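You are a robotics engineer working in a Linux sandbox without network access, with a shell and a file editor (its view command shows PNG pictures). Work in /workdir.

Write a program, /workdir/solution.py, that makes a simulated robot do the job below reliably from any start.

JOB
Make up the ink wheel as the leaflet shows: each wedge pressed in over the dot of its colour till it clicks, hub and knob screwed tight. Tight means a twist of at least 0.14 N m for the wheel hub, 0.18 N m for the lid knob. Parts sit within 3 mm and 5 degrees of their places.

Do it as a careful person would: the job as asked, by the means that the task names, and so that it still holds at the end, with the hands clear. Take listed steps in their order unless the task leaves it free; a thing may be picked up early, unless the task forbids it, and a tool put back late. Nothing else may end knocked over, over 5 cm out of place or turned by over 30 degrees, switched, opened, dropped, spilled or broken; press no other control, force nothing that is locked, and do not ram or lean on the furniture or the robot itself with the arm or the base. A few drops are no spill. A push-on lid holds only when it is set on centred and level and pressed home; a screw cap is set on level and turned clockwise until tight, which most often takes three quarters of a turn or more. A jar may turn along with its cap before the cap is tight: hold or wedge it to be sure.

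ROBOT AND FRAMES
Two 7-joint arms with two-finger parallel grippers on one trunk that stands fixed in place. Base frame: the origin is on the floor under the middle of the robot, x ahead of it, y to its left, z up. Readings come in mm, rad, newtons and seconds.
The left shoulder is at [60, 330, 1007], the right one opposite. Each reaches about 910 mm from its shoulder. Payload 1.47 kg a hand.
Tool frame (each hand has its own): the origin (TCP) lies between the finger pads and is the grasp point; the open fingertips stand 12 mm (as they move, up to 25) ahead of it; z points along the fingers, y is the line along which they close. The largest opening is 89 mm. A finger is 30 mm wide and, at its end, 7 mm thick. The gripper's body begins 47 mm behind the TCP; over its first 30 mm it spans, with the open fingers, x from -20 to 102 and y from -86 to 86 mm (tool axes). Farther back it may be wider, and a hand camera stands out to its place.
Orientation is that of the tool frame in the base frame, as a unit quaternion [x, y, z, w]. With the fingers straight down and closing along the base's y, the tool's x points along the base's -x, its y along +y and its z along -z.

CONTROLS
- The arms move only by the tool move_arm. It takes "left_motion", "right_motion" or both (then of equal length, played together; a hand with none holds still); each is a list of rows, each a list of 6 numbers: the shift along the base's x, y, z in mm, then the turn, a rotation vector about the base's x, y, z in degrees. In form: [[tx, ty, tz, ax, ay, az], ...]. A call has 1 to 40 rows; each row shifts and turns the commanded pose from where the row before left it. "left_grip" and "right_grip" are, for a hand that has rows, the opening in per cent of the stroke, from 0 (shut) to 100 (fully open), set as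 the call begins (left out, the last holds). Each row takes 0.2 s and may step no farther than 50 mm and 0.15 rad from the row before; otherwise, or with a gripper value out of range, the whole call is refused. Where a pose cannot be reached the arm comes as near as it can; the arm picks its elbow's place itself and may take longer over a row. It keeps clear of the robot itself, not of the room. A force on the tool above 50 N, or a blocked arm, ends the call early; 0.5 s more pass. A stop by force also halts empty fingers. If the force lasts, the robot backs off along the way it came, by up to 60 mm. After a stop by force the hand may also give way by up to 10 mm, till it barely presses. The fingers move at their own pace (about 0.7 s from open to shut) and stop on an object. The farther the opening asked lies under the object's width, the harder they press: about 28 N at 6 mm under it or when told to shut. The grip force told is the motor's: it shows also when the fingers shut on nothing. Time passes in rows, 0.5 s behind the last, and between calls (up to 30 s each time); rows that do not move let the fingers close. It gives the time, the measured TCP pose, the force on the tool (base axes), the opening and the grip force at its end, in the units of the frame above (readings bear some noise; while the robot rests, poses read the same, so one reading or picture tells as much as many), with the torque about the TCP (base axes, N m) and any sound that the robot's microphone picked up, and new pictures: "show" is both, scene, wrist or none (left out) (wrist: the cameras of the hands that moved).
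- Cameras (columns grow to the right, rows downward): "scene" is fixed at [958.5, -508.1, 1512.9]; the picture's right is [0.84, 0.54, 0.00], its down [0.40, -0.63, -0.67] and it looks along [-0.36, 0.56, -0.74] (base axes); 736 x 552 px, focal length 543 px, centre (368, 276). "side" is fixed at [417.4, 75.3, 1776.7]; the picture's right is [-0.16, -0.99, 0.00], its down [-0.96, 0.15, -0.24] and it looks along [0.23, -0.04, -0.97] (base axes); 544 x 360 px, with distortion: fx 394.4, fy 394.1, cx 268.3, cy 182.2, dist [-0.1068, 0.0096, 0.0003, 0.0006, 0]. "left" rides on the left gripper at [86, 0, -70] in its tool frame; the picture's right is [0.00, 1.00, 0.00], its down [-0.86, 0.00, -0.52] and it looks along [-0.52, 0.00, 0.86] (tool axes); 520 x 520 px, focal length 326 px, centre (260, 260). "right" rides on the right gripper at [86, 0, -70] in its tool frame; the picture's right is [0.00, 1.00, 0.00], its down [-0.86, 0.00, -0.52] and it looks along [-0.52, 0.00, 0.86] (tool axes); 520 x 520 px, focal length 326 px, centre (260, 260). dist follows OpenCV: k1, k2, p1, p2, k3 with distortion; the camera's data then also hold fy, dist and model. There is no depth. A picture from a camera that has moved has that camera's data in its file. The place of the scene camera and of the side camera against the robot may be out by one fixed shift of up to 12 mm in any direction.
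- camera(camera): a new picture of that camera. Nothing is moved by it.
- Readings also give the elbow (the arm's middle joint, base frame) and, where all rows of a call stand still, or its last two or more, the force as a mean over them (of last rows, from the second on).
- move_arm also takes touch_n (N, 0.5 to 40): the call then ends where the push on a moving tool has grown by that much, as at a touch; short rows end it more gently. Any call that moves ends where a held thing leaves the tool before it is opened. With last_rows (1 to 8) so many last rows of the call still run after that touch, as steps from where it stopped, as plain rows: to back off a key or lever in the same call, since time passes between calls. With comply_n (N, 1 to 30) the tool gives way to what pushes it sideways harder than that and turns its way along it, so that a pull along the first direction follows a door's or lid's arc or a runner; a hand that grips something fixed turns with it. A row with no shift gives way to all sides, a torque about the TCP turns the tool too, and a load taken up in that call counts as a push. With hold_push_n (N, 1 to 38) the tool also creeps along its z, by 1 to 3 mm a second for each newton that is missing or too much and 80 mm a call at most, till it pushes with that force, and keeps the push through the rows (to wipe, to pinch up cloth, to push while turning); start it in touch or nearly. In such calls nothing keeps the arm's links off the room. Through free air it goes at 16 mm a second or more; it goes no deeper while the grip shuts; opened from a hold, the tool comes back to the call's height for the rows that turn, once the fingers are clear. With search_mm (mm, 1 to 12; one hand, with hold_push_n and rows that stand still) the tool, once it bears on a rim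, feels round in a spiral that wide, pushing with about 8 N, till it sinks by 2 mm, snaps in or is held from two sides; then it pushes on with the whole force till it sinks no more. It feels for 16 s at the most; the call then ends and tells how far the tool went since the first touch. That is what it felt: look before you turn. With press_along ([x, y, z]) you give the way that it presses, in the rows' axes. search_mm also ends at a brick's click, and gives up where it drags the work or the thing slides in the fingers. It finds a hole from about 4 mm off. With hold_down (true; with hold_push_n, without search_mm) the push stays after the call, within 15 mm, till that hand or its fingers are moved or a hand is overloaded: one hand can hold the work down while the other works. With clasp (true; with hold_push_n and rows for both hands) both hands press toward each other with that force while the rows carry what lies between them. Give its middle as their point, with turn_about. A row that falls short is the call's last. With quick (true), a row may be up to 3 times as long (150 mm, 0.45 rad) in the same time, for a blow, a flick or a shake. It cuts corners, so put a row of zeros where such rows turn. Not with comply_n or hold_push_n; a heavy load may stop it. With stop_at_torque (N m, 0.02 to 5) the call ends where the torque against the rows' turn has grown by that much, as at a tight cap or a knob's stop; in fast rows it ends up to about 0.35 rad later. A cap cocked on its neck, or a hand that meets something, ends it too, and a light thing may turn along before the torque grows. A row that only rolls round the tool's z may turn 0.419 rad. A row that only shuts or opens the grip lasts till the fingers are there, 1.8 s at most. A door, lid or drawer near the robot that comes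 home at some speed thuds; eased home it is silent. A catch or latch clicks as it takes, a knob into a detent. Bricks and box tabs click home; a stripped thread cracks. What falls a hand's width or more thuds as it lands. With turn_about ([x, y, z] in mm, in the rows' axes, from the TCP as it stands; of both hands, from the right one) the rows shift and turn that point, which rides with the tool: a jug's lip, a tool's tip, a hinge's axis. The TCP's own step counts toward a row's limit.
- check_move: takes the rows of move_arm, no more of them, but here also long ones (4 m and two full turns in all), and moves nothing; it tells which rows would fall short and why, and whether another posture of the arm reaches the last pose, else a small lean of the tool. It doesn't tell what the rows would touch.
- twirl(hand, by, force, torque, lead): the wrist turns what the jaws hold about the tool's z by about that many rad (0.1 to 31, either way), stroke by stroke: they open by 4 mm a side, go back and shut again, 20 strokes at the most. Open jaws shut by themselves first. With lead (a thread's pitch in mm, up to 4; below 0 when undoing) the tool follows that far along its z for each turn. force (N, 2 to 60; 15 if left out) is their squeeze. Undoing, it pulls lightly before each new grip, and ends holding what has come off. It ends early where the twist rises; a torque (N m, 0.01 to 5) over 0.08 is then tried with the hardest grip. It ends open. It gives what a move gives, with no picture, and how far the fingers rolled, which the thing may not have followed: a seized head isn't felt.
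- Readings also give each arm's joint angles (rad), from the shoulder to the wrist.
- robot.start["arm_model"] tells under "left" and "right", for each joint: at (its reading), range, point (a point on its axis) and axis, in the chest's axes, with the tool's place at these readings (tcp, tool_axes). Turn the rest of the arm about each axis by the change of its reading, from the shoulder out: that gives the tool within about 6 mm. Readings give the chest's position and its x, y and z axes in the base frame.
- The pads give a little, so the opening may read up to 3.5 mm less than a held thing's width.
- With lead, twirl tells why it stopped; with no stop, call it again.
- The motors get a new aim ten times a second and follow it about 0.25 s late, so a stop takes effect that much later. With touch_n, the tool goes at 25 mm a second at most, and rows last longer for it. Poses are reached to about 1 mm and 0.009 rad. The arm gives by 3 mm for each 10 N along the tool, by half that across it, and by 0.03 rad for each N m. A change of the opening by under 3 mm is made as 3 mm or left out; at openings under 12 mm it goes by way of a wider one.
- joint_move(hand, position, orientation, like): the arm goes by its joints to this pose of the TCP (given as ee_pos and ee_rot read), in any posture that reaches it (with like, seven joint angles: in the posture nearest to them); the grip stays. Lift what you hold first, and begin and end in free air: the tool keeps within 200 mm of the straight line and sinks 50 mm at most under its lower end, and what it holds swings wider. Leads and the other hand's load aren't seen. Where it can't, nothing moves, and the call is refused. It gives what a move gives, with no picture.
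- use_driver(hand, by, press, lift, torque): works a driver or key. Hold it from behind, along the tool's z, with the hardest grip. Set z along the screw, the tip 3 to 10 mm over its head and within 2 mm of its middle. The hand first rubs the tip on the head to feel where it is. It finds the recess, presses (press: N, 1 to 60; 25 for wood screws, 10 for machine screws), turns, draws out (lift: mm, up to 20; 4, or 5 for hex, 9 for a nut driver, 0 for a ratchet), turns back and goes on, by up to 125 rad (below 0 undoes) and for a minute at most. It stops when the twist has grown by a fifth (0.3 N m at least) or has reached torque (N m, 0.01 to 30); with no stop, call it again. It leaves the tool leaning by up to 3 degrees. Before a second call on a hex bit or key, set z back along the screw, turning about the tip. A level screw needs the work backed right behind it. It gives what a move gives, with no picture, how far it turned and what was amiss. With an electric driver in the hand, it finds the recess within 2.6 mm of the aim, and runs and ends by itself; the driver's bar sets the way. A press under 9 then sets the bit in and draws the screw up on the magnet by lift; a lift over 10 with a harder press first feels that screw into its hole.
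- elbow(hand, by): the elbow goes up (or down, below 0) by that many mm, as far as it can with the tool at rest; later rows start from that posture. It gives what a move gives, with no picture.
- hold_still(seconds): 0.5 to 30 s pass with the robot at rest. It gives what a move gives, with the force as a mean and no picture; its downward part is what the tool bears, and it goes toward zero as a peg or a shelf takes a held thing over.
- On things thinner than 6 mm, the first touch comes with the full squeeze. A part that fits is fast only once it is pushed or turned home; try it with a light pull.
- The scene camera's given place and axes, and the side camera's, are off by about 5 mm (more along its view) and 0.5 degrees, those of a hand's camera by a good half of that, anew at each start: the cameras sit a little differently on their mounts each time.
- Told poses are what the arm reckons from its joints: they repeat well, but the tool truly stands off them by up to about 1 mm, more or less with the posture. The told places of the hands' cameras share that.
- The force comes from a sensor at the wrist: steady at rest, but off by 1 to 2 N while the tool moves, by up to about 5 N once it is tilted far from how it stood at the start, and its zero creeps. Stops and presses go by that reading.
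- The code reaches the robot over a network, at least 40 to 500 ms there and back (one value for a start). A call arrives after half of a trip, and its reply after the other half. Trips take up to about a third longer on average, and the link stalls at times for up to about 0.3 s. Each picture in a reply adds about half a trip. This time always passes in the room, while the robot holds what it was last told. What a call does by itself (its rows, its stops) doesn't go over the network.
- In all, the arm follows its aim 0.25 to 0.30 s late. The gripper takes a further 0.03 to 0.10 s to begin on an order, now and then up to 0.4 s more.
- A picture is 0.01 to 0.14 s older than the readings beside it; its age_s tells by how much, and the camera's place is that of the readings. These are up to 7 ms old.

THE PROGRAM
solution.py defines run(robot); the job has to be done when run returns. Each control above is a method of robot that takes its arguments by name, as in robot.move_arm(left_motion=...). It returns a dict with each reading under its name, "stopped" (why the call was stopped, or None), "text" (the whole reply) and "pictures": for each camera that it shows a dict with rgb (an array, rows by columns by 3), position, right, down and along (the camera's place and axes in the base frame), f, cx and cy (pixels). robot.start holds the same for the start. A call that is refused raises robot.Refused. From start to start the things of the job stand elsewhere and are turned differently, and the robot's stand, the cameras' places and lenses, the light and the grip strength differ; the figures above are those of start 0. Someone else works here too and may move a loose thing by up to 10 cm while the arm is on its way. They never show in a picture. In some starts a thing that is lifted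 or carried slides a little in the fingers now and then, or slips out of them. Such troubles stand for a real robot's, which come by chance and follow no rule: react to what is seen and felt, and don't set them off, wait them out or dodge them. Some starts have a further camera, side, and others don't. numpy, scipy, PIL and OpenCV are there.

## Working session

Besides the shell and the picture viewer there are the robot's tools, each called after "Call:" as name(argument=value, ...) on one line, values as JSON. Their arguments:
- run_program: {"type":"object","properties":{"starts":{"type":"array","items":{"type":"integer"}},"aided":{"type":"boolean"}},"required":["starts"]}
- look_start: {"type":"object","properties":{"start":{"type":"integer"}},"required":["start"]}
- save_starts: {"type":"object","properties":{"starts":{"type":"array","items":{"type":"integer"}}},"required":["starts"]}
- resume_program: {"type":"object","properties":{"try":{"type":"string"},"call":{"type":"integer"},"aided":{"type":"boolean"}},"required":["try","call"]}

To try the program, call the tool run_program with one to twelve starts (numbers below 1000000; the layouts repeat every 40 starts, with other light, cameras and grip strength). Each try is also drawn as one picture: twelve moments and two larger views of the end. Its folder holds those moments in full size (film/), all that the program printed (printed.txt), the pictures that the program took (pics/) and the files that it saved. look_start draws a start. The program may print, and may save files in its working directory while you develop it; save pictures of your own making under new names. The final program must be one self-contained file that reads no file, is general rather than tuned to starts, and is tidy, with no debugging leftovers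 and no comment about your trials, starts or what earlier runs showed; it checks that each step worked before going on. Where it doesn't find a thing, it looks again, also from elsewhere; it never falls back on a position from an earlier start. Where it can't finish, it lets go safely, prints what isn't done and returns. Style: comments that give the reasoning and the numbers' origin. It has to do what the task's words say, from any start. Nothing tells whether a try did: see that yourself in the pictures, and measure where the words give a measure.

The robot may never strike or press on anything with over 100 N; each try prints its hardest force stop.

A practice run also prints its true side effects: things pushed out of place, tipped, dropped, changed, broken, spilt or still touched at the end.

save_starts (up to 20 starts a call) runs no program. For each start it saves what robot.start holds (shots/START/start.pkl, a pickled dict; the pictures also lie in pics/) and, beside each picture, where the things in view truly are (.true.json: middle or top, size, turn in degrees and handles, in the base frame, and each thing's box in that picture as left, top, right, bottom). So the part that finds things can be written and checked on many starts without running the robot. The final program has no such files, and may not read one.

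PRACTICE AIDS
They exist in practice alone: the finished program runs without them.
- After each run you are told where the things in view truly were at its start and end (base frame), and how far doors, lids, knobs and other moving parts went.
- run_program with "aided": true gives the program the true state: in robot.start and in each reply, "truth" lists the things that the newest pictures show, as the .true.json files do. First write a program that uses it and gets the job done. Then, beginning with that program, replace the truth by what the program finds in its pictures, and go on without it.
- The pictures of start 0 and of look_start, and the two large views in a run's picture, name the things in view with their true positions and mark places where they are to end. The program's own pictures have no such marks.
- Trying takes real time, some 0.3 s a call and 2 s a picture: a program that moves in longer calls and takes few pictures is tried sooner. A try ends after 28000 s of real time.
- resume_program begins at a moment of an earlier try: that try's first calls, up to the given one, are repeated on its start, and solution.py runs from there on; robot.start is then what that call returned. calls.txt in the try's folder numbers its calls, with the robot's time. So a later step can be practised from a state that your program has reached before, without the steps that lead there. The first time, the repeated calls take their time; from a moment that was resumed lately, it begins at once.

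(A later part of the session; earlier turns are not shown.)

```bash
cd /workdir; cat src/a_geom.py src/b_shapes.py src/d_parts.py
```

```text
import cv2
import numpy as np
from scipy.optimize import least_squares, linear_sum_assignment
from scipy.spatial.transform import Rotation

TABLE = 750.0
TRAY = 755.0
OPEN = 88.9
SPARE = 8.0


def heading(angle):
    """The level unit vector(s) at this many degrees from +x."""
    a = np.radians(angle)
    return np.stack([np.cos(a), np.sin(a), 0 * a], -1)


def bearing(v):
    return float(np.degrees(np.arctan2(v[1], v[0])))


def wrap(angle):
    return (angle + 180) % 360 - 180


def frame(place=(0, 0, 0), yaw=0.0, turn=None):
    """A pose as a 4 x 4 matrix, from a place and either a yaw or a Rotation."""
    pose = np.eye(4)
    pose[:3, :3] = (Rotation.from_euler("z", yaw, degrees=True) if turn is None else turn).as_matrix()
    pose[:3, 3] = place
    return pose


def carry(pose, points):
    return np.asarray(points, float) @ pose[:3, :3].T + pose[:3, 3]


def nudged(pose, step):
    """The pose after a shift (mm) and a turn (degrees) about its own axes."""
    return pose @ frame(step[:3], turn=Rotation.from_rotvec(step[3:], degrees=True))


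def apart(a, b):
    """The level distance between two places."""
    return float(np.hypot(a[0] - b[0], a[1] - b[1]))


def above(place, z):
    return np.array([place[0], place[1], z], float)


def tilt_of(pose):
    return float(np.degrees(np.arccos(np.clip(pose[2, 2], -1, 1))))



def tip_length(gap):
    """How far the fingertips stand ahead of the TCP; measured by touching the table."""
    return float(np.interp(gap, [0, 24, 38, 46, 60, OPEN], [24.6, 25.7, 24.7, 23.8, 21.4, 12.6]))
# Sizes in mm, measured in close pictures. Heights count from a part's own foot.
POCKET_R = 43.0     # a seated wedge's middle, from the holder's axis
POCKET_Z = 4.6      # the pockets' floor
DOT_R = 47.0
STUD_TOP = 18.6
WEDGE_TOP = 20.0
WEDGE_WIDTH = 38.0  # across its two parallel faces


def circle(radius, centre=(0, 0), sides=24):
    return centre + radius * heading(np.arange(sides) * 360 / sides)[:, :2]


def trapezium(inset=0.0):
    """A wedge's outline; x points to its broad end and its flanks slope by 20 degrees."""
    x = WEDGE_WIDTH / 2 - inset
    narrow, broad = 14.0 - inset / np.cos(np.radians(20)) + np.tan(np.radians(20)) * np.array([-x, x])
    return np.array([[-x, -narrow], [x, -broad], [x, broad], [-x, narrow]])


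class Shape:
    """A part as the cameras see it: points along its edges, and convex solids that hide edges."""

    def __init__(self, points=(), tangents=(), solids=()):
        self.points = np.reshape(points, (-1, 3))
        self.tangents = np.reshape(tangents, (-1, 3))
        self.solids = list(solids)

    def __add__(self, other):
        return Shape(np.r_[self.points, other.points], np.r_[self.tangents, other.tangents],
                     self.solids + other.solids)

    def at(self, pose):
        return Shape(carry(pose, self.points), self.tangents @ pose[:3, :3].T,
                     [planes @ np.linalg.inv(pose) for planes in self.solids])

    def hides(self, points, eye):
        """Which of the lines of sight from these points to the eye pass through a solid."""
        hidden = np.zeros(len(points), bool)
        for planes in self.solids:
            height = points @ planes[:, :3].T + planes[:, 3]
            slope = (eye - points) @ planes[:, :3].T
            crossing = -height / np.where(np.abs(slope) < 1e-9, 1e-9, slope)
            enters = np.where(slope < 0, crossing, 0).max(1).clip(0)
            hidden |= enters < np.where(slope >= 0, crossing, 1).min(1)
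        return hidden


def line(a, b, spacing=2.5):
    a, b = np.array(a, float), np.array(b, float)
    length = np.linalg.norm(b - a)
    count = max(1, int(length / spacing))
    share = (np.arange(count)[:, None] + 1) / (count + 1)
    return Shape(a + share * (b - a), np.tile((b - a) / length, (count, 1)))


def polygon(outline, z):
    return sum((line([*a, z], [*b, z]) for a, b in zip(outline, np.roll(outline, -1, 0))), Shape())


def ring(radius, z, centre=(0, 0), count=24):
    angles = np.arange(count) * 360 / count
    return Shape([*centre, z] + radius * heading(angles), heading(angles + 90))


def solid(outline, low, high):
    """An upright prism, 0.15 mm undersize so that it doesn't hide the edges on its near side."""
    outline = np.array(outline, float)
    normals = (np.roll(outline, -1, 0) - outline)[:, ::-1] * [1, -1]
    normals /= np.linalg.norm(normals, axis=1, keepdims=True)
    planes = np.c_[normals, np.zeros(len(outline)), -(normals * outline).sum(1)]
    return Shape(solids=[np.r_[planes, [[0, 0, 1, -high], [0, 0, -1, low]]] + [0, 0, 0, 0.15]])


def box(x, y, z):
    (a, b), (c, d) = sorted(x), sorted(y)
    return solid([[a, c], [b, c], [b, d], [a, d]], *z)


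def drum(radius, low, high, count=36):
    return ring(radius, high, count=count) + solid(circle(radius), low, high)


def pocket(index):
    """Where the wedge of this index sits, in the holder's frame: red is on x, the rest clockwise."""
    return frame(POCKET_R * heading(-40.0 * index) + [0, 0, POCKET_Z], -40.0 * index)


def wedge_shape():
    body, cap = trapezium(0.15), trapezium(0.6)
    return (polygon(cap, 19.5) + polygon(body, 16.8) + polygon(body, 0.4)
            + solid(body, 0.4, 16.8) + solid(cap, 16, 19.5))


def holder_shape(filled=()):
    shape = ring(70, 12.2, count=72) + drum(3, 8, STUD_TOP, 12)
    shape += solid(circle(25, sides=9), 0, 8.3).at(frame(yaw=20))
    for index in range(9):
        sector = (line([62.4, -21, 12.2], [62.4, 21, 12.2], 4) + line([23.5, -7, 8.3], [23.5, 7, 8.3])
                  + ring(9.5, 4.6, (DOT_R, 0), 18) + ring(11, 4.6, (DOT_R, 0), 18)
                  + box((62.4, 66), (-23, 23), (0, 12.2)))
        divider = box((25, 66), (-1.1, 1.1), (0, 10.3))
        for y in (-1.1, 1.1):
            divider += line([27, y, 10.3], [64, y, 10.3], 4)
        shape += (sector + divider.at(frame(yaw=20))).at(frame(yaw=-40 * index))
    return sum((WEDGE.at(pocket(index)) for index in filled), shape)


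def fingers_shape(gap):
    """The fingers and their links in the tool's frame, as far as they stand in the camera's way."""
    shape, tip = Shape(), tip_length(gap)
    for side in (1, -1):
        inner = side * (gap / 2 - 0.5)
        shape += box((-10, 10), (inner, inner + side * 9), (0, tip + 1))
        shape += box((-16, 16), (inner, inner + side * 16), (-50, tip - 6))
        shape += box((-20, 20), (inner, inner + side * 45), (-50, tip - 35))
    return shape


WEDGE = wedge_shape()
HUB = (drum(22.5, 0.6, 14.5) + ring(22.5, 0.6, count=36) + drum(11.05, 14, 27.6, 24)
       + ring(2, 52.5, count=8) + solid(circle(3), 27, 51))
LID = drum(14.7, 23, 35) + ring(14.7, 23) + ring(3.75, 35, count=16) + ring(72, 20, count=36)
KNOB = drum(13.6, 0, 14.3) + ring(13.6, 0, count=36)
# Tones of the inks in the order of their dots, clockwise; measured on wedges in daylight and shade.
INKS = {"red": (2.09, -0.19, -1.35), "orange": (1.27, -1.56, -1.2), "yellow": (0.35, -2.36, -0.95),
        "green": (-1.2, -1.18, -1.35), "teal": (-1.71, 0.02, -1.2), "blue": (-0.66, 1.24, -1.25),
        "purple": (0.7, 1.33, -1.25), "pink": (1.03, 0.35, -0.8), "brown": (0.62, -0.48, -1.45)}
LEAFLET = ("yellow", "orange", "red", "blue", "teal", "green", "brown", "pink", "purple")
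WHITE, BLACK = (0.05, -0.1, -0.7), (-0.05, 0.0, -1.8)


class Part:
    """A loose part. It is pinched along its x, width apart, with the fingertips at height tip."""

    def __init__(self, name, shape, colour, face, radius, top, width, tip,
                 index=None, seat=None, perch=None, torque=None, screw_tip=None):
        self.name, self.shape, self.colour, self.face = name, shape, np.array(colour), face.points
        self.radius, self.top, self.width, self.tip, self.index = radius, top, width, tip, index
        self.seat, self.perch, self.torque, self.screw_tip = seat, perch, torque, screw_tip
        self.round = index is None
        self.upright = [frame(yaw=yaw) for yaw in ([0] if self.round else range(0, 360, 8))]
        self.place = None  # where it was last seen
        self.home = None   # a flat, free place within reach to put it down on

    def cover(self, view, pose):
        """The share of the part's face that has its colour, were it at this pose."""
        points = carry(pose, self.face)
        near = np.linalg.norm(tone(view.sample(view.project(points))) - self.colour, axis=1) < 0.65
        return float(np.mean(near & view.shows(points)))

    def sightings(self, view, around, radius, count):
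        """Likely places of the part in a view, as (score, pose), the best first."""
        z = TRAY + self.face[:, 2].mean()
        places = [above(place, TRAY) for place in patches(view, self.colour, around, radius, z, count)]
        if self.round:
            # White on the grey trays is a poor patch, but a circle is quickly matched everywhere.
            places += [pose[:3, 3] for pose in spot(view, self.shape, above(around, TRAY), radius, self.upright, count)]
        found = []
        for place in places:
            pose = spot(view, self.shape, place, 18, self.upright)[0]
            pose, agreement = fit([view], self.shape, pose, {0: 2, 1: 2, 2: 6} if self.round else {0: 2, 1: 2, 5: 5, 2: 6})
            found.append((agreement * self.cover(view, pose) ** 2, pose))
        return sorted(found, key=lambda sighting: -sighting[0])


def all_parts():
    face = polygon(trapezium(3), 19) + polygon(trapezium(8), 19)
    parts = {name: Part(f"{name} wedge", WEDGE, colour, face, 28, WEDGE_TOP, WEDGE_WIDTH, 12, index)
             for index, (name, colour) in enumerate(INKS.items())}
    parts["hub"] = Part("wheel hub", HUB, WHITE, ring(18, 16) + ring(7, 27), 23, 52.5, 21.6, 18.8,
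                        seat=8.7, perch=STUD_TOP, torque=0.14, screw_tip=22.3)
    parts["lid"] = Part("lid", LID, WHITE, ring(11, 35) + ring(7, 35), 72, 35, 29.6, 24.5, seat=16, perch=38.5)
    parts["knob"] = Part("lid knob", KNOB, BLACK, ring(10, 14) + ring(7, 10), 14, 17.2, 27.3, 4,
                         seat=51, perch=61.3, torque=0.18, screw_tip=5.5)
    return parts
```

```bash
cd /workdir; cat src/c_vision.py
```

```text
class View:
    """One picture of a hand's camera. mount is that camera's error of place and axes."""

    def __init__(self, picture, tool, gap, mount):
        # Blur mixes light, not pixel values, so edges are true only with the gamma undone.
        self.light = (picture["rgb"].astype(np.float32) / 255) ** 2.2
        self.told = np.eye(4)
        self.told[:3] = np.transpose([picture[name] for name in ("right", "down", "along", "position")])
        self.focal, self.centre = picture["f"], np.array([picture["cx"], picture["cy"]]) - 0.5
        self.tool, self.fingers = tool, fingers_shape(gap).at(tool)
        self.remount(mount)

    def remount(self, mount):
        self.pose = nudged(self.told, mount)
        self.eye = self.pose[:3, 3]

    def project(self, points):
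        v = (points - self.eye) @ self.pose[:3, :3]
        return self.centre + self.focal * v[..., :2] / np.maximum(v[..., 2:], 1)

    def onto(self, points, z):
        """Where the lines of sight through these points meet the level plane at height z."""
        return self.eye + (points - self.eye) * (z - self.eye[2]) / (points[..., 2:] - self.eye[2])

    def shows(self, points):
        """Which points are in the picture, clear of the fingers and of the gripper's body."""
        u, v = self.project(points).T
        height, width = self.light.shape[:2]
        inside = (u > 4) & (u < width - 5) & (v > 4) & (v < 0.92 * height)
        return inside & ~self.fingers.hides(points, self.eye)

    def sample(self, pixels):
        flat = pixels.reshape(len(pixels), -1, 2).astype(np.float32)
        light = cv2.remap(self.light, flat, None, cv2.INTER_CUBIC, borderMode=cv2.BORDER_REPLICATE)
        return light.clip(0).reshape(*pixels.shape[:-1], 3)

    def colour(self, points):
        """The median light of these points."""
        return np.median(self.sample(self.project(points)), 0)

    def plan(self, low, high, z, grain):
        """The level plane at height z as a map, its grid of places, and which of them are seen."""
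        x, y = np.meshgrid(np.arange(low[0], high[0], grain), np.arange(low[1], high[1], grain), indexing="ij")
        grid = np.stack([x, y, np.full_like(x, z)], -1)
        return self.sample(self.project(grid)), grid, self.shows(grid.reshape(-1, 3)).reshape(x.shape)


def contrast(a, b):
    """How far two lights differ, plainly and as a share of 0..1 that is alike in light and shade.

    A change of brightness alone counts a third, since shadows make such edges too.
    """
    step, level = a - b, (a + b) / 2 + 0.004
    size = np.linalg.norm(level, axis=-1)
    shade = (step * level).sum(-1) / size
    plain = np.sqrt(np.maximum((step ** 2).sum(-1) - 0.89 * shade ** 2, 0))
    return plain, plain / (plain + 0.06 * size + 0.001)


class Edges:
    """The edge points of a shape that a view should show, and the contrast met across each."""

    def __init__(self, view, shape, pose, reach, others=Shape()):
        placed = shape.at(pose)
        seen = view.shows(placed.points) & ~(placed + others).hides(placed.points, view.eye)
        self.view, self.points = view, shape.points[seen]
        self.pixels = view.project(placed.points[seen])
        along = view.project(placed.points[seen] + 0.1 * placed.tangents[seen]) - self.pixels
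        along /= np.linalg.norm(along, axis=1, keepdims=True) + 1e-9
        self.normals = along[:, ::-1] * [1, -1]
        self.middle = int(2 * reach)
        across = np.arange(-self.middle - 2, self.middle + 3)[:, None] / 2
        if seen.any():
            cuts = self.pixels[:, None] + across * self.normals[:, None]
            light = sum(view.sample(cuts + s * along[:, None]) for s in (-1.5, 0, 1.5)) / 3
        else:
            light = np.zeros((0, len(across), 3))
        self.plain, self.share = contrast(light[:, 4:], light[:, :-4])

    def shift(self, pose):
        """How many pixels each point moves across its edge if the shape takes this pose."""
        return ((self.view.project(carry(pose, self.points)) - self.pixels) * self.normals).sum(1)

    def peaks(self):
        """Where each point's edge truly runs (px across it), and a weight: 0 where there is none."""
        rows = np.arange(len(self.points))
        best = self.plain.argmax(1)
        inner = best.clip(1, 2 * self.middle - 1)
        a, b, c = (self.plain[rows, inner + k] for k in (-1, 0, 1))
        offset = (inner - self.middle + ((a - c) / (2 * (a - 2 * b + c) - 1e-9)).clip(-1, 1)) / 2
        return offset, np.where(best == inner, self.share[rows, inner], 0)


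def moved(pose, axes, amounts):
    return nudged(pose, np.asarray(amounts) @ np.eye(6)[list(axes)])


def rates_of(found, pose, axes):
    """Pixels that each edge point moves per mm or degree, a column for each axis."""
    return np.transpose([np.concatenate([edges.shift(moved(pose, [axis], [0.1])) for edges in found])
                         for axis in axes]) * 10


def search(views, shape, pose, spans, others):
    """The pose, within spans of the one given, that lays the most edges on contrast."""
    rates = rates_of([Edges(view, shape, pose, 1, others) for view in views], pose, spans)
    if len(rates) < 12:
        return pose
    travel = np.abs(rates).max(0) * list(spans.values()) + 1e-6
    share = np.concatenate([Edges(view, shape, pose, np.ceil(travel.sum()) + 1, others).share for view in views])
    # Steps of about a pixel; where that would make over 17 of them, the contrast is smeared to suit.
    counts = np.minimum(np.ceil(travel), 8).astype(int)
    share = cv2.GaussianBlur(share ** 2, (0, 1), max(1, 0.8 * max(travel / counts)))
    ranges = [np.linspace(-span, span, 2 * count + 1) for span, count in zip(spans.values(), counts)]
    trials = np.stack(np.meshgrid(*ranges), -1).reshape(-1, len(spans))
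    columns = np.rint(share.shape[1] // 2 + 2 * trials @ rates.T).astype(int)
    return moved(pose, spans, trials[share[np.arange(len(share)), columns].sum(1).argmax()])


def fit(views, shape, pose, spans, others=Shape()):
    """A shape's pose and how well it agrees with the views (0..1).

    spans tells how far from the pose given to seek: {axis: mm or degrees}, where the axes 0 to 2
    are shifts and 3 to 5 are turns, all in the shape's own frame.
    """
    middle = frame(shape.points.mean(0))
    shape, pose, axes = shape.at(np.linalg.inv(middle)), pose @ middle, list(spans)
    for scale in (1, 0.4):
        for first in range(0, len(axes), 3):
            pose = search(views, shape, pose, {axis: scale * spans[axis] for axis in axes[first:first + 3]}, others)
    for reach in (2, 1.5, 1.5):
        found = [Edges(view, shape, pose, reach, others) for view in views]
        offset, weight = np.concatenate([edges.peaks() for edges in found], 1)
        if np.count_nonzero(weight) < 12:
            return pose @ np.linalg.inv(middle), 0.0
        rates, amounts = rates_of(found, pose, axes), np.zeros(len(axes))
        for _ in range(6):
            # Cauchy weights: an edge that is 0.5 px off counts half.
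            pull = rates.T * weight ** 2 / (1 + ((rates @ amounts - offset) / 0.5) ** 2)
            amounts = np.linalg.solve(pull @ rates + 0.01 * np.eye(len(axes)), pull @ offset)
        pose = moved(pose, axes, amounts)
    return pose @ np.linalg.inv(middle), float(np.mean(weight * (np.abs(rates @ amounts - offset) < 0.8)))


def edge_field(light):
    """A map's edges as vectors of doubled angle: alike for both senses, opposed when crossing."""
    light = cv2.GaussianBlur(light, (0, 0), 0.7)
    level = light + 0.004
    size = np.linalg.norm(level, axis=-1, keepdims=True)
    dx, dy = (step - 0.67 * level * (step * level).sum(-1, keepdims=True) / size ** 2
              for step in np.gradient(light, axis=(0, 1)))
    xx, yy, xy = ((a * b).sum(-1) for a, b in ((dx, dx), (dy, dy), (dx, dy)))
    field = np.stack([xx - yy, 2 * xy], -1) / ((xx + yy)[..., None] + (0.03 * size + 0.0005) ** 2)
    return cv2.GaussianBlur(field.astype(np.float32), (0, 0), 0.9)


def summits(score, count, spacing):
    """The cells of a map's highest values, at least spacing cells apart."""
    score, cells = score.astype(np.float32), []
    for _ in range(count):
        i, j = np.unravel_index(score.argmax(), score.shape)
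        cells.append((i, j))
        cv2.circle(score, (int(j), int(i)), int(spacing), -1.0, -1)
    return cells


def spot(view, shape, around, radius, stances, count=1):
    """The likeliest poses of a shape within radius of a place, found by matching its edges.

    stances are the poses to try, told from a point on the ground under the shape.
    """
    around = np.asarray(around, float)
    z = around[2] + shape.points[:, 2].mean()
    grain = max(1.0, 1.3 * (view.eye[2] - z) / view.focal)
    half = int((np.linalg.norm(shape.points, axis=1).max() + 15) / grain)
    reach = (int(radius / grain) + half) * grain
    light, grid, seen = view.plan(around - reach, around + reach + grain / 2, z, grain)
    field = edge_field(light) * seen[..., None]
    scores = []
    for stance in stances:
        placed = shape.at(frame(around) @ stance)
        free = ~placed.hides(placed.points, view.eye)
        start, end = (view.onto(points[free], z) for points in (placed.points, placed.points + placed.tangents))
        cells = np.rint((start - around)[:, :2] / grain + half).astype(int).clip(0, 2 * half)
        doubled = 2 * np.arctan2(*(end - start).T[1::-1])
        template = np.zeros((2 * half + 1, 2 * half + 1, 2), np.float32)
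        np.add.at(template, tuple(cells.T), -np.c_[np.cos(doubled), np.sin(doubled)])
        scores.append(cv2.matchTemplate(field, template, cv2.TM_CCORR) / len(cells))
    which = np.argmax(scores, 0)
    return [frame(above(grid[i + half, j + half], around[2])) @ stances[which[i, j]]
            for i, j in summits(np.max(scores, 0), count, 20 / grain)]


def tone(light):
    """Colour as ln(red / green), ln(blue / green) and, with less weight, ln(brightness)."""
    log = np.log(light + 0.002)
    return np.stack([log[..., 0] - log[..., 1], log[..., 2] - log[..., 1], 0.4 * log.mean(-1)], -1)


def patches(view, colour, around, radius, z, count):
    """Places at height z where a patch of this tone stands out from nearly all its surround."""
    around, grain = np.asarray(around, float), 2.0
    light, grid, seen = view.plan(around - radius - 34, around + radius + 34, z, grain)
    tones = cv2.GaussianBlur(tone(light), (0, 0), 1.5)
    # 34 mm is beyond the outline of any patch sought, seen from its middle.
    shifts = np.rint(34 / grain * heading(np.arange(0, 360, 45.0))[:, :2]).astype(int)
    steps = np.sort([np.linalg.norm(tones - np.roll(tones, shift, (0, 1)), axis=-1) for shift in shifts], 0)[1]
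    score = np.exp(-((tones - colour) ** 2).sum(-1) / 0.4) * steps / (steps + 0.3) * seen
    score = cv2.GaussianBlur(score, (0, 0), 2.5) * (np.abs(grid - around)[..., :2].max(-1) <= radius)
    return [grid[cell] for cell in summits(score, count, 25 / grain) if score[cell] > 0.1]


def mount_error(views, shape, poses):
    """The camera's mount error that makes all views agree on one pose of the shape on the table.

    poses are the shape's poses as fitted in each view. 
    """
    marks = []
    for view, pose in zip(views, poses):
        edges = Edges(view, shape, pose, 1.5)
        offset, weight = edges.peaks()
        marks.append((edges, edges.pixels + offset[:, None] * edges.normals, weight))
    first = frame(above(poses[0][:3, 3], TABLE), bearing(poses[0][:, 0]))

    def misfit(x):
        pose, errors = moved(first, (0, 1, 5), x[6:9]), []
        for (edges, pixels, weight), stray in zip(marks, x[9:].reshape(-1, 3)):
            edges.view.remount(x[:6])
            found = edges.view.project(carry(pose, edges.points) + stray)
            errors.append(weight * ((found - pixels) * edges.normals).sum(1))
        # The pulls toward zero: mounts spread by 3 mm and 0.3 degrees, told poses stray by 0.2 mm.
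        return np.concatenate(errors + [x[:6] / [3, 3, 3, 0.3, 0.3, 0.3], x[9:] / 0.2])

    return least_squares(misfit, np.zeros(9 + 3 * len(views))).x[:6]
```

```bash
cd /workdir; cat src/e_hand.py
```

```text
DOWN = Rotation.from_quat([0, 1, 0, 0])
STILL = [0.0] * 6
CAMERA = (86.25, 0, -69.9)  # a hand's camera in the tool's frame


class Setback(Exception):
    """A try at a step went wrong; the step looks again and starts over."""


class Stuck(Exception):
    """The job can't go on."""


def attitude(yaw, lean=(0, 0, 0)):
    """Fingers down with the camera looking toward yaw, then leant by a rotation vector."""
    return Rotation.from_rotvec(lean, degrees=True) * Rotation.from_euler("z", yaw, degrees=True) * DOWN


def yaw_and_lean(pose):
    """The inverse of attitude, for a pose of the tool."""
    axis = np.cross([0, 0, -1], pose[:3, 2])
    lean = (180 - tilt_of(pose)) * axis / max(np.linalg.norm(axis), 1e-9)
    return bearing(Rotation.from_rotvec(-lean, degrees=True).apply(-pose[:3, 0])), lean


class Hand:
    """One arm. Rows add to the commanded pose, so that pose (aim, yaw, lean) is kept here."""

    def __init__(self, robot, side):
        self.robot, self.side = robot, side
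        self.sign = 1 if side == "left" else -1
        self.shoulder = np.add(robot.start["chest position"], robot.start["arm_model"][side]["point"][0])
        self.reply = robot.start
        self.mount, self.shifts = np.zeros(6), []
        self.held, self.load = None, None  # the part in the fingers, and its pose in the tool's frame
        self.yaw = self.yaw_at(self.place, np.degrees(self.read("joint angles")[6]) + 180)
        self.resync()

    def read(self, name):
        return self.reply[f"{self.side}_{name}"]

    @property
    def place(self):
        return np.array(self.read("ee_pos"), float)

    @property
    def pose(self):
        return frame(self.place, turn=Rotation.from_quat(self.read("ee_rot")))

    @property
    def gap(self):
        return self.read("finger_gap")

    def resync(self):
        self.aim = self.place
        yaw, self.lean = yaw_and_lean(self.pose)
        self.yaw += wrap(yaw - self.yaw)

    def azimuth(self, place):
        return bearing(np.asarray(place)[:2] - self.shoulder[:2])

    def roll(self, place, yaw):
        """About where the last joint stands: 180 with the camera on the far side, 0 and 360 at its ends."""
        return (self.sign * (yaw - self.azimuth(place))) % 360

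    def yaw_at(self, place, roll):
        return self.azimuth(place) + self.sign * roll

    def outward(self, place, angle):
        """The lean that points the fingers away from the shoulder."""
        return angle * heading(self.azimuth(place) - 90)

    def slack(self, place, lean=(0, 0, 0)):
        """How many mm of reach are left. By the arm's model its wrist lies 247 mm behind the TCP
        and 76 mm off the tool's axis, and gets 649 mm from the shoulder."""
        along = Rotation.from_rotvec(lean, degrees=True).apply([0, 0, -1])
        v = np.asarray(place) - 247 * along - self.shoulder
        ahead = v @ along
        return 649 - np.hypot(ahead, np.linalg.norm(v - ahead * along) - 76)

    def lean_for(self, place):
        """The least lean that reaches a place."""
        leans = [self.outward(place, angle) for angle in range(41)]
        return next((lean for lean in leans if self.slack(place, lean) >= SPARE), leans[-1])

    def play(self, rows, gap=None, **options):
        if gap is not None:
            options[self.side + "_grip"] = float(np.clip(100 * gap / OPEN, 0, 100))
        self.reply = self.robot.move_arm(**{self.side + "_motion": rows}, **options)
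        stopped = self.reply["stopped"] or ""
        if "left the tool" in stopped or (self.held and self.gap < self.held.width - 6):
            self.resync()
            raise Setback("it slipped out of the fingers")
        return bool(stopped)

    def move(self, place=None, yaw=None, lean=None, gap=None, pace=40.0):
        """Go straight through free air, by pace mm a row; the wrist turns the way that it can."""
        place = self.aim if place is None else np.array(place, float)
        lean = self.lean if lean is None else np.array(lean, float)
        yaw = self.yaw if yaw is None else self.yaw_at(place, self.roll(place, yaw))
        swing = abs(yaw - self.yaw) + np.linalg.norm(lean - self.lean)
        count = int(max(1, np.ceil(np.linalg.norm(place - self.aim) / pace), np.ceil(swing / 8)))
        turns = [attitude(self.yaw + s * (yaw - self.yaw), self.lean + s * (lean - self.lean))
                 for s in np.linspace(0, 1, count + 1)]
        rows = [np.r_[(place - self.aim) / count, (b * a.inv()).as_rotvec(degrees=True)].tolist()
                for a, b in zip(turns, turns[1:])]
        start = self.yaw
        for first in range(0, count, 40):
            self.yaw = start + (yaw - start) * min(first + 20, (first + count) / 2) / count
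            if self.play(rows[first:first + 40], gap):
                self.resync()
                raise Setback("the hand met something on its way")
        self.aim, self.yaw, self.lean = place, yaw, lean
        if np.linalg.norm(self.place - place) > 2:
            self.play([STILL] * 3)
        if np.linalg.norm(self.place - place) > 2.5:
            note("fell short", self.side, place, self.place - place, self.slack(place, lean), self.roll(place, yaw), self.read("joint angles"), self.read("contact_force"))
            self.resync()

    def jump(self, place, roll):
        """Go by the joints to a high, free place, into the posture with the elbow on top."""
        place = np.array(place, float)
        yaw = self.yaw_at(place, roll)
        like = [np.radians(-self.sign * self.azimuth(place)), 0, 0, 1.8, 0, 1.3, np.radians(roll - 180)]
        try:
            self.reply = self.robot.joint_move(hand=self.side, position=place.tolist(),
                                               orientation=attitude(yaw).as_quat().tolist(), like=like)
        except self.robot.Refused as refusal:
            raise Setback("the arm can't change its posture") from refusal
        self.yaw = yaw
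        self.resync()
        note("jump", self.side, place, self.place - place, self.read("joint angles"), said(self.reply))

    def home_in(self, place, rise, yaw, lean=(0, 0, 0), force=3):
        """Come down to a place exactly, from rise above it; tells whether a touch came first.

        The arm keeps to its line best in slow descents, to about 0.4 mm.
        """
        for _ in range(5):
            self.move(place + [0, 0, rise], yaw, lean)
            if apart(self.place, place) > 3:
                break
            touched = self.touch(place[2], force, 1)
            if touched or apart(self.place, place) < 0.7:
                return touched
            note("off", self.place - place)
            self.aim[:2] = self.place[:2]
        raise Setback("the arm does not get there")

    def touch(self, z, force, step=0.8):
        """Sink toward height z till the push has grown by force; tells whether it did."""
        while self.aim[2] > z + 0.01:
            count = int(min(40, np.ceil((self.aim[2] - z) / step)))
            drop = min(step, (self.aim[2] - z) / count)
            if self.play([[0, 0, -drop, 0, 0, 0]] * count, touch_n=force):
                self.aim = above(self.aim, self.place[2])
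                return True
            self.aim = self.aim - [0, 0, count * drop]
        return False

    def press(self, force):
        """Push down with this force from where the fingers touch; tells whether it snapped.

        Under 22 N the arm gives outward by about 2 mm and would take the work along, so the rows slant back.
        """
        back = -0.2 * heading(self.azimuth(self.aim))
        self.play([[back[0], back[1], -0.8, 0, 0, 0]] * 25, touch_n=force)
        self.resync()
        return "snap" in self.reply["text"]

    def grip(self, gap):
        self.play([STILL], gap)

    def release(self, gap):
        self.held = None
        self.grip(gap)

    def spin(self):
        """A long clockwise stroke; tells whether the twist rose above the 0.04 N m of a free thread."""
        stopped = self.play([STILL] * 4 + [[0, 0, 0, 0, 0, -10]] * 30, hold_push_n=9, stop_at_torque=0.09)
        note("spin", wrap(self.yaw - yaw_and_lean(self.pose)[0]) % 360, self.place, stopped, self.gap, said(self.reply))
        self.yaw -= 150
        self.resync()
        return stopped

    def tighten(self, push, torque, zero):
        """Turn clockwise by 3 degrees at a time, till that torque or a slide; gives the most that was read."""
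        self.play([STILL] * 6, hold_push_n=push)
        start, twists = self.place[2], [0]
        while len(twists) < 16 and max(twists) < torque and self.place[2] > start - 2:
            self.play([[0, 0, 0, 0, 0, -1]] * 3, hold_push_n=push)
            twists.append(self.read("torque")[2] - zero)
        note("tighten", push, np.array(twists), self.place[2] - start, self.read("grip_force"), said(self.reply))
        self.resync()
        return max(twists)

    def look(self):
        self.play([STILL], show="wrist")
        picture = self.reply["pictures"][self.side]
        # The told camera stands off the told tool by a steady shift of up to 1 mm. It is taken out,
        # or it would count twice whenever the hand turns round between picking and placing.
        self.shifts.append(picture["position"] - carry(self.pose, CAMERA))
        picture["position"] = picture["position"] - np.mean(self.shifts, 0)
        note(self)
        return View(picture, self.pose, self.gap, self.mount)
```

```bash
cd /workdir; sed -n 1,420p src/f_job.py
```

```text
WHEEL_R = 72.0
SEATED_TOP = TABLE + POCKET_Z + WEDGE_TOP
LEAD_IN = frame([5, 0, 0])
MISSED = 3.7  # an unpressed wedge feels 1 to 2 mm proud, one on a divider 5 or more
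SIX_WAYS = {0: 2, 1: 2, 2: 5, 5: 4, 3: 4, 4: 4}


class Job:
    def __init__(self, robot):
        self.left, self.right = Hand(robot, "left"), Hand(robot, "right")
        self.parts = all_parts()
        self.holder = None   # its pose, with x toward the red dot
        self.fitted = []     # the parts that are on it
        self.tries = 0       # how often the present step has gone wrong

    def hand_for(self, part):
        return self.right if part.round else self.left

    def loose_parts(self):
        return [part for part in self.parts.values() if part.place is not None and part not in self.fitted]

    def filled(self):
        return [part.index for part in self.fitted if not part.round]

    # Getting about

    def wheel_top(self):
        return TABLE + max([WEDGE_TOP + 8] + [part.seat + part.top for part in self.fitted if part.round])

    def cruise(self):
        """A height of the TCP at which the fingertips pass 15 mm over the hub's pin, on the tray or the wheel."""
        return max(TRAY + self.parts["hub"].top, self.wheel_top()) + tip_length(0) + 15

    def skyline(self, a, b, radius, but=None):
        """The height of the tallest thing within radius of the way from a to b."""
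        way = np.linspace(a, b, 40)
        things = [(part.place, part.radius, part.place[2] + part.top) for part in self.loose_parts() if part is not but]
        # A holder that is lost may stand anywhere.
        things.append((a if self.holder is None else self.holder[:3, 3], WHEEL_R, self.wheel_top()))
        return max([TRAY + WEDGE_TOP + 3] + [top for place, size, top in things
                                             if min(apart(place, point) for point in way) < radius + size + 15])

    def park(self, hand):
        place = [400, 400 * hand.sign, 1000]
        if apart(hand.aim, place) > 5:
            hand.move(above(hand.aim, max(hand.aim[2], self.cruise() + 20)))
            hand.move(place, 180, (0, 0, 0))

    def travel(self, hand, place, yaw, lean=(0, 0, 0), gap=None):
        """Take the empty hand to a place, over all that stands on the table."""
        self.park(self.left if hand is self.right else self.right)
        joints = hand.read("joint angles")
        if place[2] < 950 and (joints[1] < 0.05 or abs(joints[2]) > 0.7):
            # Rows that take the upper arm through the upright swing the elbow aside, in the end
            # so far that the shoulder is at its stop. So that stretch is made by the joints.
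            self.park(hand)
            hand.jump(hand.aim, 180)
            hand.jump(above(hand.shoulder + 560 * heading(hand.azimuth(place)), 930), 180)
        if hand.aim[2] < self.cruise():
            hand.move(above(hand.aim, self.cruise()), pace=20)
        hand.move(above(place, max(place[2], self.cruise())), yaw, lean, gap)
        if hand.touch(place[2], 5, 4):
            raise Setback("the hand came down on something")

    def survey(self, hand, x, y):
        """A wide view from 300 mm up; it shows from about 100 mm before (x, y) to 200 mm beyond."""
        self.travel(hand, [x, y, 1000], 180, (0, -15, 0), OPEN)
        return hand.look()

    def close_view(self, hand, place, z, roll, past=45, aside=0):
        """A view from nearly straight above a place: the camera stands 86 mm behind the TCP."""
        yaw = hand.yaw_at(place, roll)
        station = above(place, max(z, self.cruise())) + past * heading(yaw) + aside * heading(yaw + 90)
        # Out of reach the hand first stays behind by up to 40 mm, and then leans.
        station -= np.clip(SPARE + 4 - hand.slack(station), 0, 40) * heading(hand.azimuth(station))
        self.travel(hand, station, yaw, hand.lean_for(station), OPEN)
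        return hand.look()

    def stations(self, hand):
        return [(x, y * hand.sign) for x, y in ((600, 270), (490, 330), (600, 30), (490, 60), (580, 480), (690, 180), (560, -150))]

    # The holder

    def wheel(self):
        """The holder with all that has been put on it."""
        return sum((part.shape.at(frame([0, 0, part.seat])) for part in self.fitted if part.round),
                   holder_shape(self.filled()))

    def inks_seen(self, view, pose):
        """How many pockets would show their own colour, by dot or wedge, with the holder at this pose."""
        count = 0
        for index, ink in enumerate(INKS.values()):
            mark = carry(pose @ pocket(index), ring(4, WEDGE_TOP * (index in self.filled()), (4, 0), 8).points)
            count += view.shows(mark).all() and np.linalg.norm(tone(view.colour(mark))[:2] - ink[:2]) < 0.5
        return count

    def match_holder(self, view, around, radius, yaws, others=Shape()):
        """The holder's pose in a view, or None. Its nine sectors are told apart by their colours."""
        shape = self.wheel()
        pose = spot(view, shape, above(around, TABLE), radius, [frame(yaw=yaw) for yaw in yaws])[0]
        pose = max((pose @ frame(yaw=40 * step) for step in range(9)), key=lambda pose: self.inks_seen(view, pose))
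        pose, _ = fit([view], shape, pose, {0: 2.5, 1: 2.5, 2: 8}, others)
        pose, agreement = fit([view], shape, pose, {0: 1, 1: 1, 5: 3, 2: 1}, others)
        inks = self.inks_seen(view, pose)
        note("holder", pose, agreement, inks)
        # A bare holder agrees by 0.8, a full one through the clear lid by 0.35, a wrong place by 0.2.
        # The lid washes out the colours, but from the hub on they no longer matter.
        confirmed = self.holder is not None and apart(pose[:3, 3], around) < 4 and agreement > 0.22
        found = agreement > 0.3 and (inks >= 3 or self.parts["hub"] in self.fitted)
        return pose if confirmed or found else None

    def seek_holder(self):
        for x, y in [(620, 0), (500, 0), (620, 150), (620, -180), (700, -30)]:
            view = self.survey(self.right, x, y)
            pose = self.match_holder(view, [x + 40, y], 190, np.arange(0, 360 if self.fitted else 40, 4))
            if pose is not None:
                self.holder = frame(above(pose[:3, 3], TABLE), bearing(pose[:, 0]))
                return
        raise Setback("the holder is not to be seen")

    def track_holder(self, view, others=Shape()):
        """Renew the holder's pose from a close view; every push shifts it a little."""
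        yaw = bearing(self.holder[:, 0])
        pose = self.match_holder(view, self.holder[:3, 3], 25, yaw + np.arange(-20, 21, 4), others)
        if pose is None:
            self.holder = None
            raise Setback("the holder is not where it was")
        self.holder = frame(above(pose[:3, 3], TABLE), bearing(pose[:, 0]))
        return pose

    def view_holder(self, hand):
        view = self.close_view(hand, self.holder[:3, 3], 860, 180, 30)
        self.track_holder(view)
        return view

    def calibrate(self, hand):
        """Find how a camera sits on its hand, from four views of the holder."""
        views, poses = [], []
        for roll, aside in ((60, 0), (180, 45), (180, -45), (300, 0)):
            views.append(self.close_view(hand, self.holder[:3, 3], 870, roll, 30, aside))
            poses.append(self.track_holder(views[-1]))
        mount = mount_error(views, self.wheel(), poses)
        places = []
        for view in views:
            view.remount(mount)
            places.append(self.track_holder(view)[:3, 3])
        note("mount", hand.side, mount, np.ptp(places, axis=0))
        if np.ptp(places, axis=0)[:2].max() > 1.5:
            raise Setback("the views of the holder disagree")
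        hand.mount = mount

    def room(self, hand, around, but=None):
        """A grid of places on the table, and how far each is from any edge or known thing."""
        around, edges = np.asarray(around, float), []
        for aside in (-40, 40):
            view = self.survey(hand, min(around[0] - 60, 660), around[1] + aside)
            light, grid, seen = view.plan(around - 260, around + 260, TABLE + 3, 2.0)
            tones = cv2.GaussianBlur(tone(light), (0, 0), 1)
            step = np.linalg.norm(cv2.morphologyEx(tones, cv2.MORPH_GRADIENT, np.ones((4, 4))), axis=-1)
            # Rims and parts make a step of 0.9 or more, shadows one of 0.3.
            edges.append((step > 0.6) | ~seen)
        # A sheen on the table moves with the camera, so only what both views show counts.
        blocked = edges[0] & edges[1]
        blocked[np.linalg.norm((grid - self.holder[:3, 3])[..., :2], axis=-1) < WHEEL_R + 10] = but is not None
        for part in self.loose_parts():
            if part is not but:
                blocked |= np.linalg.norm((grid - part.place)[..., :2], axis=-1) < part.radius
        return grid, 2.0 * cv2.distanceTransform(np.pad(~blocked, 1).astype(np.uint8), cv2.DIST_L2, 5)[1:-1, 1:-1]

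    def want_of_reach(self, place):
        """By how much the hands fall short of a holder here, when the next pockets face the left arm."""
        near_pockets = above(place, 790) - 30 * heading(self.left.azimuth(place))
        left = 2 * SPARE - self.left.slack(near_pockets) if len(self.filled()) < len(LEAFLET) else 0
        return max(0, left, 2 * SPARE - self.right.slack(above(place, 785)))

    def handy_place(self):
        """The nearest place that the holder can slide to in a straight line and both hands reach."""
        start = self.holder[:3, 3]
        grid, clear = self.room(self.right, start)

        def clearance(place):
            return clear[tuple(np.rint((place - grid[0, 0])[:2] / 2).astype(int))]

        need = min(WHEEL_R + 4, clearance(start) - 2)
        places = [start + step * heading(angle) for step in range(0, 170, 5) for angle in range(0, 360, 10)]
        places.sort(key=lambda place: 10 * self.want_of_reach(place + [3, 0, 0]) + apart(place, start))
        return next(place for place in places if all(clearance(point) >= need for point in np.linspace(start, place, 20)))

    def shift_holder(self, place, turn):
        """Slide the holder by its stud or the hub's pin, and turn it; it is lifted by 1 mm so that it doesn't rub."""
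        hand, hub = self.right, self.parts["hub"]
        self.view_holder(hand)
        start = self.holder[:3, 3]
        lean = hand.lean_for(above(start, 785))
        along = attitude(0, lean).apply([0, 0, 1])
        # The tips' low corner goes 7 mm down the stud, which is 3 mm over the plateau round it.
        top = hub.seat + hub.top if hub in self.fitted else STUD_TOP
        grasp = start + [0, 0, top - 7 + 15 * np.hypot(*along[:2])] - tip_length(6) * along
        yaw = hand.yaw_at(start, 180 + turn / 2)
        self.travel(hand, grasp + [0, 0, 25], yaw, lean, 13)
        if hand.touch(grasp[2], 4, 1.5):
            raise Setback("the fingers did not get down beside the stud")
        hand.grip(0)
        hand.move(hand.aim + [0, 0, 1])
        hand.move(hand.aim + place - start, yaw + turn, pace=10)
        hand.move(hand.aim - [0, 0, 1])
        hand.grip(13)
        hand.move(hand.aim + [0, 0, 30], pace=10)
        self.holder = frame(place, bearing(self.holder[:, 0]) + turn)
        self.view_holder(hand)

    def ready_holder(self, part):
        """See to it that the holder is known and stands where this part can be put on it."""
        if self.holder is None:
            self.seek_holder()
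        elif self.tries:
            self.view_holder(self.hand_for(part))
        if not self.right.mount.any():
            self.calibrate(self.right)
        if part in self.fitted:
            return
        for _ in range(3):
            if self.want_of_reach(self.holder[:3, 3]) < SPARE:
                break
            self.shift_holder(self.handy_place(), 0)
        if part.round:
            return
        if not self.left.mount.any():
            self.calibrate(self.left)
        if self.left.slack(above((self.seat(part) @ LEAD_IN)[:3, 3], 790)) < SPARE:
            # The leaflet's steps fill three pockets in a row: turn the middle one to the left arm.
            place, middle = self.holder[:3, 3], part.index // 3 * 3 + 1
            self.shift_holder(place, wrap(self.left.azimuth(place) + 180 - bearing((self.holder @ pocket(middle))[:, 0])))

    def seat(self, part):
        return self.holder @ pocket(part.index)

    # Loose parts

    def take_stock(self):
        for hand in (self.left, self.right):
            x, y = self.stations(hand)[0]
            view = self.survey(hand, x, y)
            for part in self.parts.values():
                if self.hand_for(part) is hand:
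                    sightings = part.sightings(view, [x + 30, y, TRAY], 250, 2)
                    if sightings and sightings[0][0] > 0.42:
                        part.place = sightings[0][1][:3, 3]
        note("stock", [part.name for part in self.parts.values() if part.place is None])

    def leads(self, part):
        """Places to look for a part: where it was last seen, then what wide views suggest."""
        hand = self.hand_for(part)
        stations = self.stations(hand)
        if part.place is not None:
            yield part.place
            stations.insert(0, (np.clip(part.place[0] - 50, 450, 680), part.place[1]))
        for least in (0.3, 0.05):
            for x, y in stations:
                for score, pose in part.sightings(self.survey(hand, x, y), [x + 30, y, TRAY], 230, 3)[:2]:
                    note("lead", part.name, score, pose)
                    if score > least and hand.slack(pose[:3, 3] + [0, 0, 35], hand.outward(pose[:3, 3], 30)) > 0:
                        yield pose[:3, 3]

    def inspect(self, part, place):
        """The pose of a part near a place, from two views on opposite sides; None if it isn't there."""
        hand = self.hand_for(part)
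        z = TRAY + part.top + 70
        rolls = sorted((90, 270), key=lambda roll: abs(roll - hand.roll(hand.aim, hand.yaw)))
        views = [self.close_view(hand, place, z, rolls[0])]
        sightings = part.sightings(views[0], place, 45, 2)
        if not sightings or sightings[0][0] < 0.1:
            return None
        place = sightings[0][1][:3, 3]
        views.append(self.close_view(hand, place, z, rolls[1]))
        others = self.wheel().at(self.holder) if apart(place, self.holder[:3, 3]) < 2 * WHEEL_R else Shape()
        spans = {axis: span for axis, span in SIX_WAYS.items() if axis != 5 or not part.round}
        pose, agreement = fit(views, part.shape, sightings[0][1], spans, others)
        score = agreement * min(part.cover(view, pose) for view in views)
        note("inspect", part.name, sightings[0][0], pose, tilt_of(pose), agreement, score)
        if score < 0.3:
            return None
        ground = min((TABLE, TRAY), key=lambda z: abs(z - pose[2, 3]))
        if tilt_of(pose) < 4 and abs(pose[2, 3] - ground) < 2.4 and apart(place, self.holder[:3, 3]) > WHEEL_R:
            middle = carry(pose, [0, 0, part.top / 2])
            pose, _ = fit(views, part.shape, frame(above(middle, ground), bearing(pose[:, 0])), {0: 1, 1: 1} if part.round else {0: 1, 1: 1, 5: 2})
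        return pose

    def find(self, part):
        for place in self.leads(part):
            pose = self.inspect(part, place)
            if pose is not None:
                part.place = pose[:3, 3]
                return pose
        raise Stuck(f"the {part.name} is not to be seen")

    def pinch(self, part, pose, grip):
        """Take hold of a part; grip is the tool's pose in the part's frame."""
        hand, tool = self.hand_for(part), pose @ grip
        yaw, lean = yaw_and_lean(tool)
        rise = part.top - part.tip + 5
        self.travel(hand, tool[:3, 3] + [0, 0, rise + 8], yaw, lean, part.width + 12)
        if hand.home_in(tool[:3, 3], rise, yaw, lean, 4):
            raise Setback("the fingers landed on something")
        hand.grip(part.width - 10)
        note("pinch", part.name, hand.gap, np.linalg.inv(tool) @ hand.pose)
        if not -4 < hand.gap - part.width < 2.5:
            raise Setback("the fingers did not close on it")
        # Closing centres the part between the fingers and squares it to them.
        hand.held, hand.load = part, np.linalg.inv(hand.pose) @ pose
        hand.load[1, 3], hand.load[:3, :3] = 0, grip[:3, :3].T

    def carry_to(self, part, pose):
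        """Carry the held part low, so that a fall would be short, to above a pose for it."""
        hand = self.hand_for(part)
        tool = pose @ np.linalg.inv(hand.load)
        z = self.skyline(hand.aim, tool[:3, 3], part.radius, part) + 6 + tool[2, 3] - pose[2, 3]
        if hand.aim[2] < z:
            hand.move(above(hand.aim, z), pace=10)
        hand.move(above(tool[:3, 3], z), *yaw_and_lean(tool), pace=25)

    def let_go(self, part):
        hand = self.hand_for(part)
        part.place = above(carry(hand.pose, hand.load[:3, 3]), TRAY)
        hand.release(part.width + 7)
        hand.move(hand.aim + [0, 0, part.top - part.tip + 8], pace=6)

    def put_down(self, part):
        """Set the held part upright on its home, turned so that the hand leans away from its shoulder."""
        hand = self.hand_for(part)
        poses = [frame(part.home, yaw) for yaw in range(0, 360, 10)]

        def ease(pose):
            tool = pose @ np.linalg.inv(hand.load)
            yaw, lean = yaw_and_lean(tool)
            roll = hand.roll(part.home, yaw)
            return min(hand.slack(tool[:3, 3], lean), 200) - 1000 * (abs(roll - 180) > 150) - 0.01 * abs(abs(roll - 180) - 90)

        pose = max(poses, key=ease)
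        self.carry_to(part, pose)
        hand.touch((pose @ np.linalg.inv(hand.load))[2, 3] - 8, 3, 1.5)
        self.let_go(part)

    def free_place(self, part):
        """A clear, flat place well within reach, near the part and among the things on the table."""
        hand = self.hand_for(part)
        around = part.place - max(0, 70 - hand.slack(above(part.place, 790))) * heading(hand.azimuth(part.place))
        grid, clear = self.room(hand, around, part)
        places, clear = grid[::3, ::3].reshape(-1, 3), clear[::3, ::3].ravel()
        front = min(thing.place[0] for thing in self.parts.values() if thing.place is not None)
        cost = (np.linalg.norm(places - around, axis=1) + 30 * np.clip(part.radius + 14 - clear, 0, None)
                + 30 * np.clip(front - places[:, 0], 0, None)
                + 30 * np.clip([3 * SPARE - hand.slack(above(place, 790)) for place in places], 0, None))
        return above(places[cost.argmin()], TRAY)

    def grip_on(self, part, side, swing=0.0, higher=0.0):
        """The tool's pose in the part's frame: the camera looks toward side, and the hand
        is swung about the line between the fingertips."""
        turn = attitude(side) * Rotation.from_euler("y", swing, degrees=True)
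        return frame([0, 0, part.tip + higher] - tip_length(part.width) * turn.apply([0, 0, 1]), turn=turn)

    def ease_of(self, hand, tool):
        """Above 0 where the arm reaches a pose of the tool, with its wrist 25 degrees from its ends."""
        yaw, lean = yaw_and_lean(tool)
        return min(hand.slack(tool[:3, 3], lean) - SPARE, 155 - abs(hand.roll(tool[:3, 3], yaw) - 180))

    def fouls_wheel(self, part, tool):
        """Whether the fingertips, open or shut, would come within 1 mm of the wheel."""
        tips = [[x, side * (part.width / 2 + y), tip_length(part.width) + 1]
                for x in range(-15, 16, 5) for y in (0, 6, 13) for side in (1, -1)]
        return self.wheel().at(self.holder).hides(carry(tool, tips), above(tool[:3, 3], 5000)).any()

    def take(self, part, pose):
        """Pick up a part so that it can go to its seat. One that lies tilted or far off is first put right."""
        hand = self.hand_for(part)
        for _ in range(4):
            if part.round:
                pose = pose @ frame(yaw=hand.yaw_at(part.place, 90 + 45 * (self.tries % 4)) - bearing(pose[:, 0]) - 90)
            grips = [self.grip_on(part, side) for side in (90, -90)]
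            if not part.round:
                goal = self.seat(part) @ LEAD_IN
                grips.sort(key=lambda grip: -min(self.ease_of(hand, pose @ grip), self.ease_of(hand, goal @ grip)))
            if pose[2, 3] in (TABLE, TRAY) and self.ease_of(hand, pose @ grips[0]) >= 0:
                part.home = part.place
                return self.pinch(part, pose, grips[0])
            if part.home is None:
                part.home = self.free_place(part)
            # A wedge can also be held by one flank and the corner across from it.
            sides = range(0, 360, 15) if part.round else (90, -90, 20, -20, 160, -160)
            grips = [self.grip_on(part, side, swing, higher)
                     for higher in (0, 2, 4, 6) for swing in range(-12, 41, 4) for side in sides]
            grips.sort(key=lambda grip: 180 - tilt_of(pose @ grip) - 10 * min(0, self.ease_of(hand, pose @ grip))
                       + 12 * (abs(grip[0, 1]) < 0.9 and not part.round) + 3 * carry(grip, [0, 0, tip_length(part.width)])[2])
            grip = next((grip for grip in grips if not self.fouls_wheel(part, pose @ grip)), None)
            if grip is None:
                raise Setback("there is no room for the fingers")
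            note("rearrange", part.name, part.home, yaw_and_lean(pose @ grip), self.ease_of(hand, pose @ grip), carry(grip, [0, 0, tip_length(part.width)]))
            self.pinch(part, pose, grip)
            self.put_down(part)
            pose = self.find(part)
        raise Setback("it would not lie flat")

    def check_hold(self, view, part):
        """A part that has slid in the fingers has to be gripped anew."""
        expected = view.tool @ self.hand_for(part).load
        pose, agreement = fit([view], part.shape, expected, {1: 6})
        slid = (np.linalg.inv(expected) @ pose)[1, 3]
        note("in hand", part.name, slid, agreement, self.hand_for(part).gap, true_load(self.hand_for(part), part, expected))
        # A wedge that has sunk in the fingers still goes in, and that is its shortest way down.
        if abs(slid) > (2.2 if part.round else 5):
            raise Setback("it has slid in the fingers")

    def hover(self, part, seat):
        """Bring the held part over its seat on the holder; gives the tool's pose for that seat."""
        hand = self.hand_for(part)
        for _ in range(3):
            before = self.holder[:3, 3]
            self.carry_to(part, seat())
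            view = hand.look()
            self.check_hold(view, part)
```

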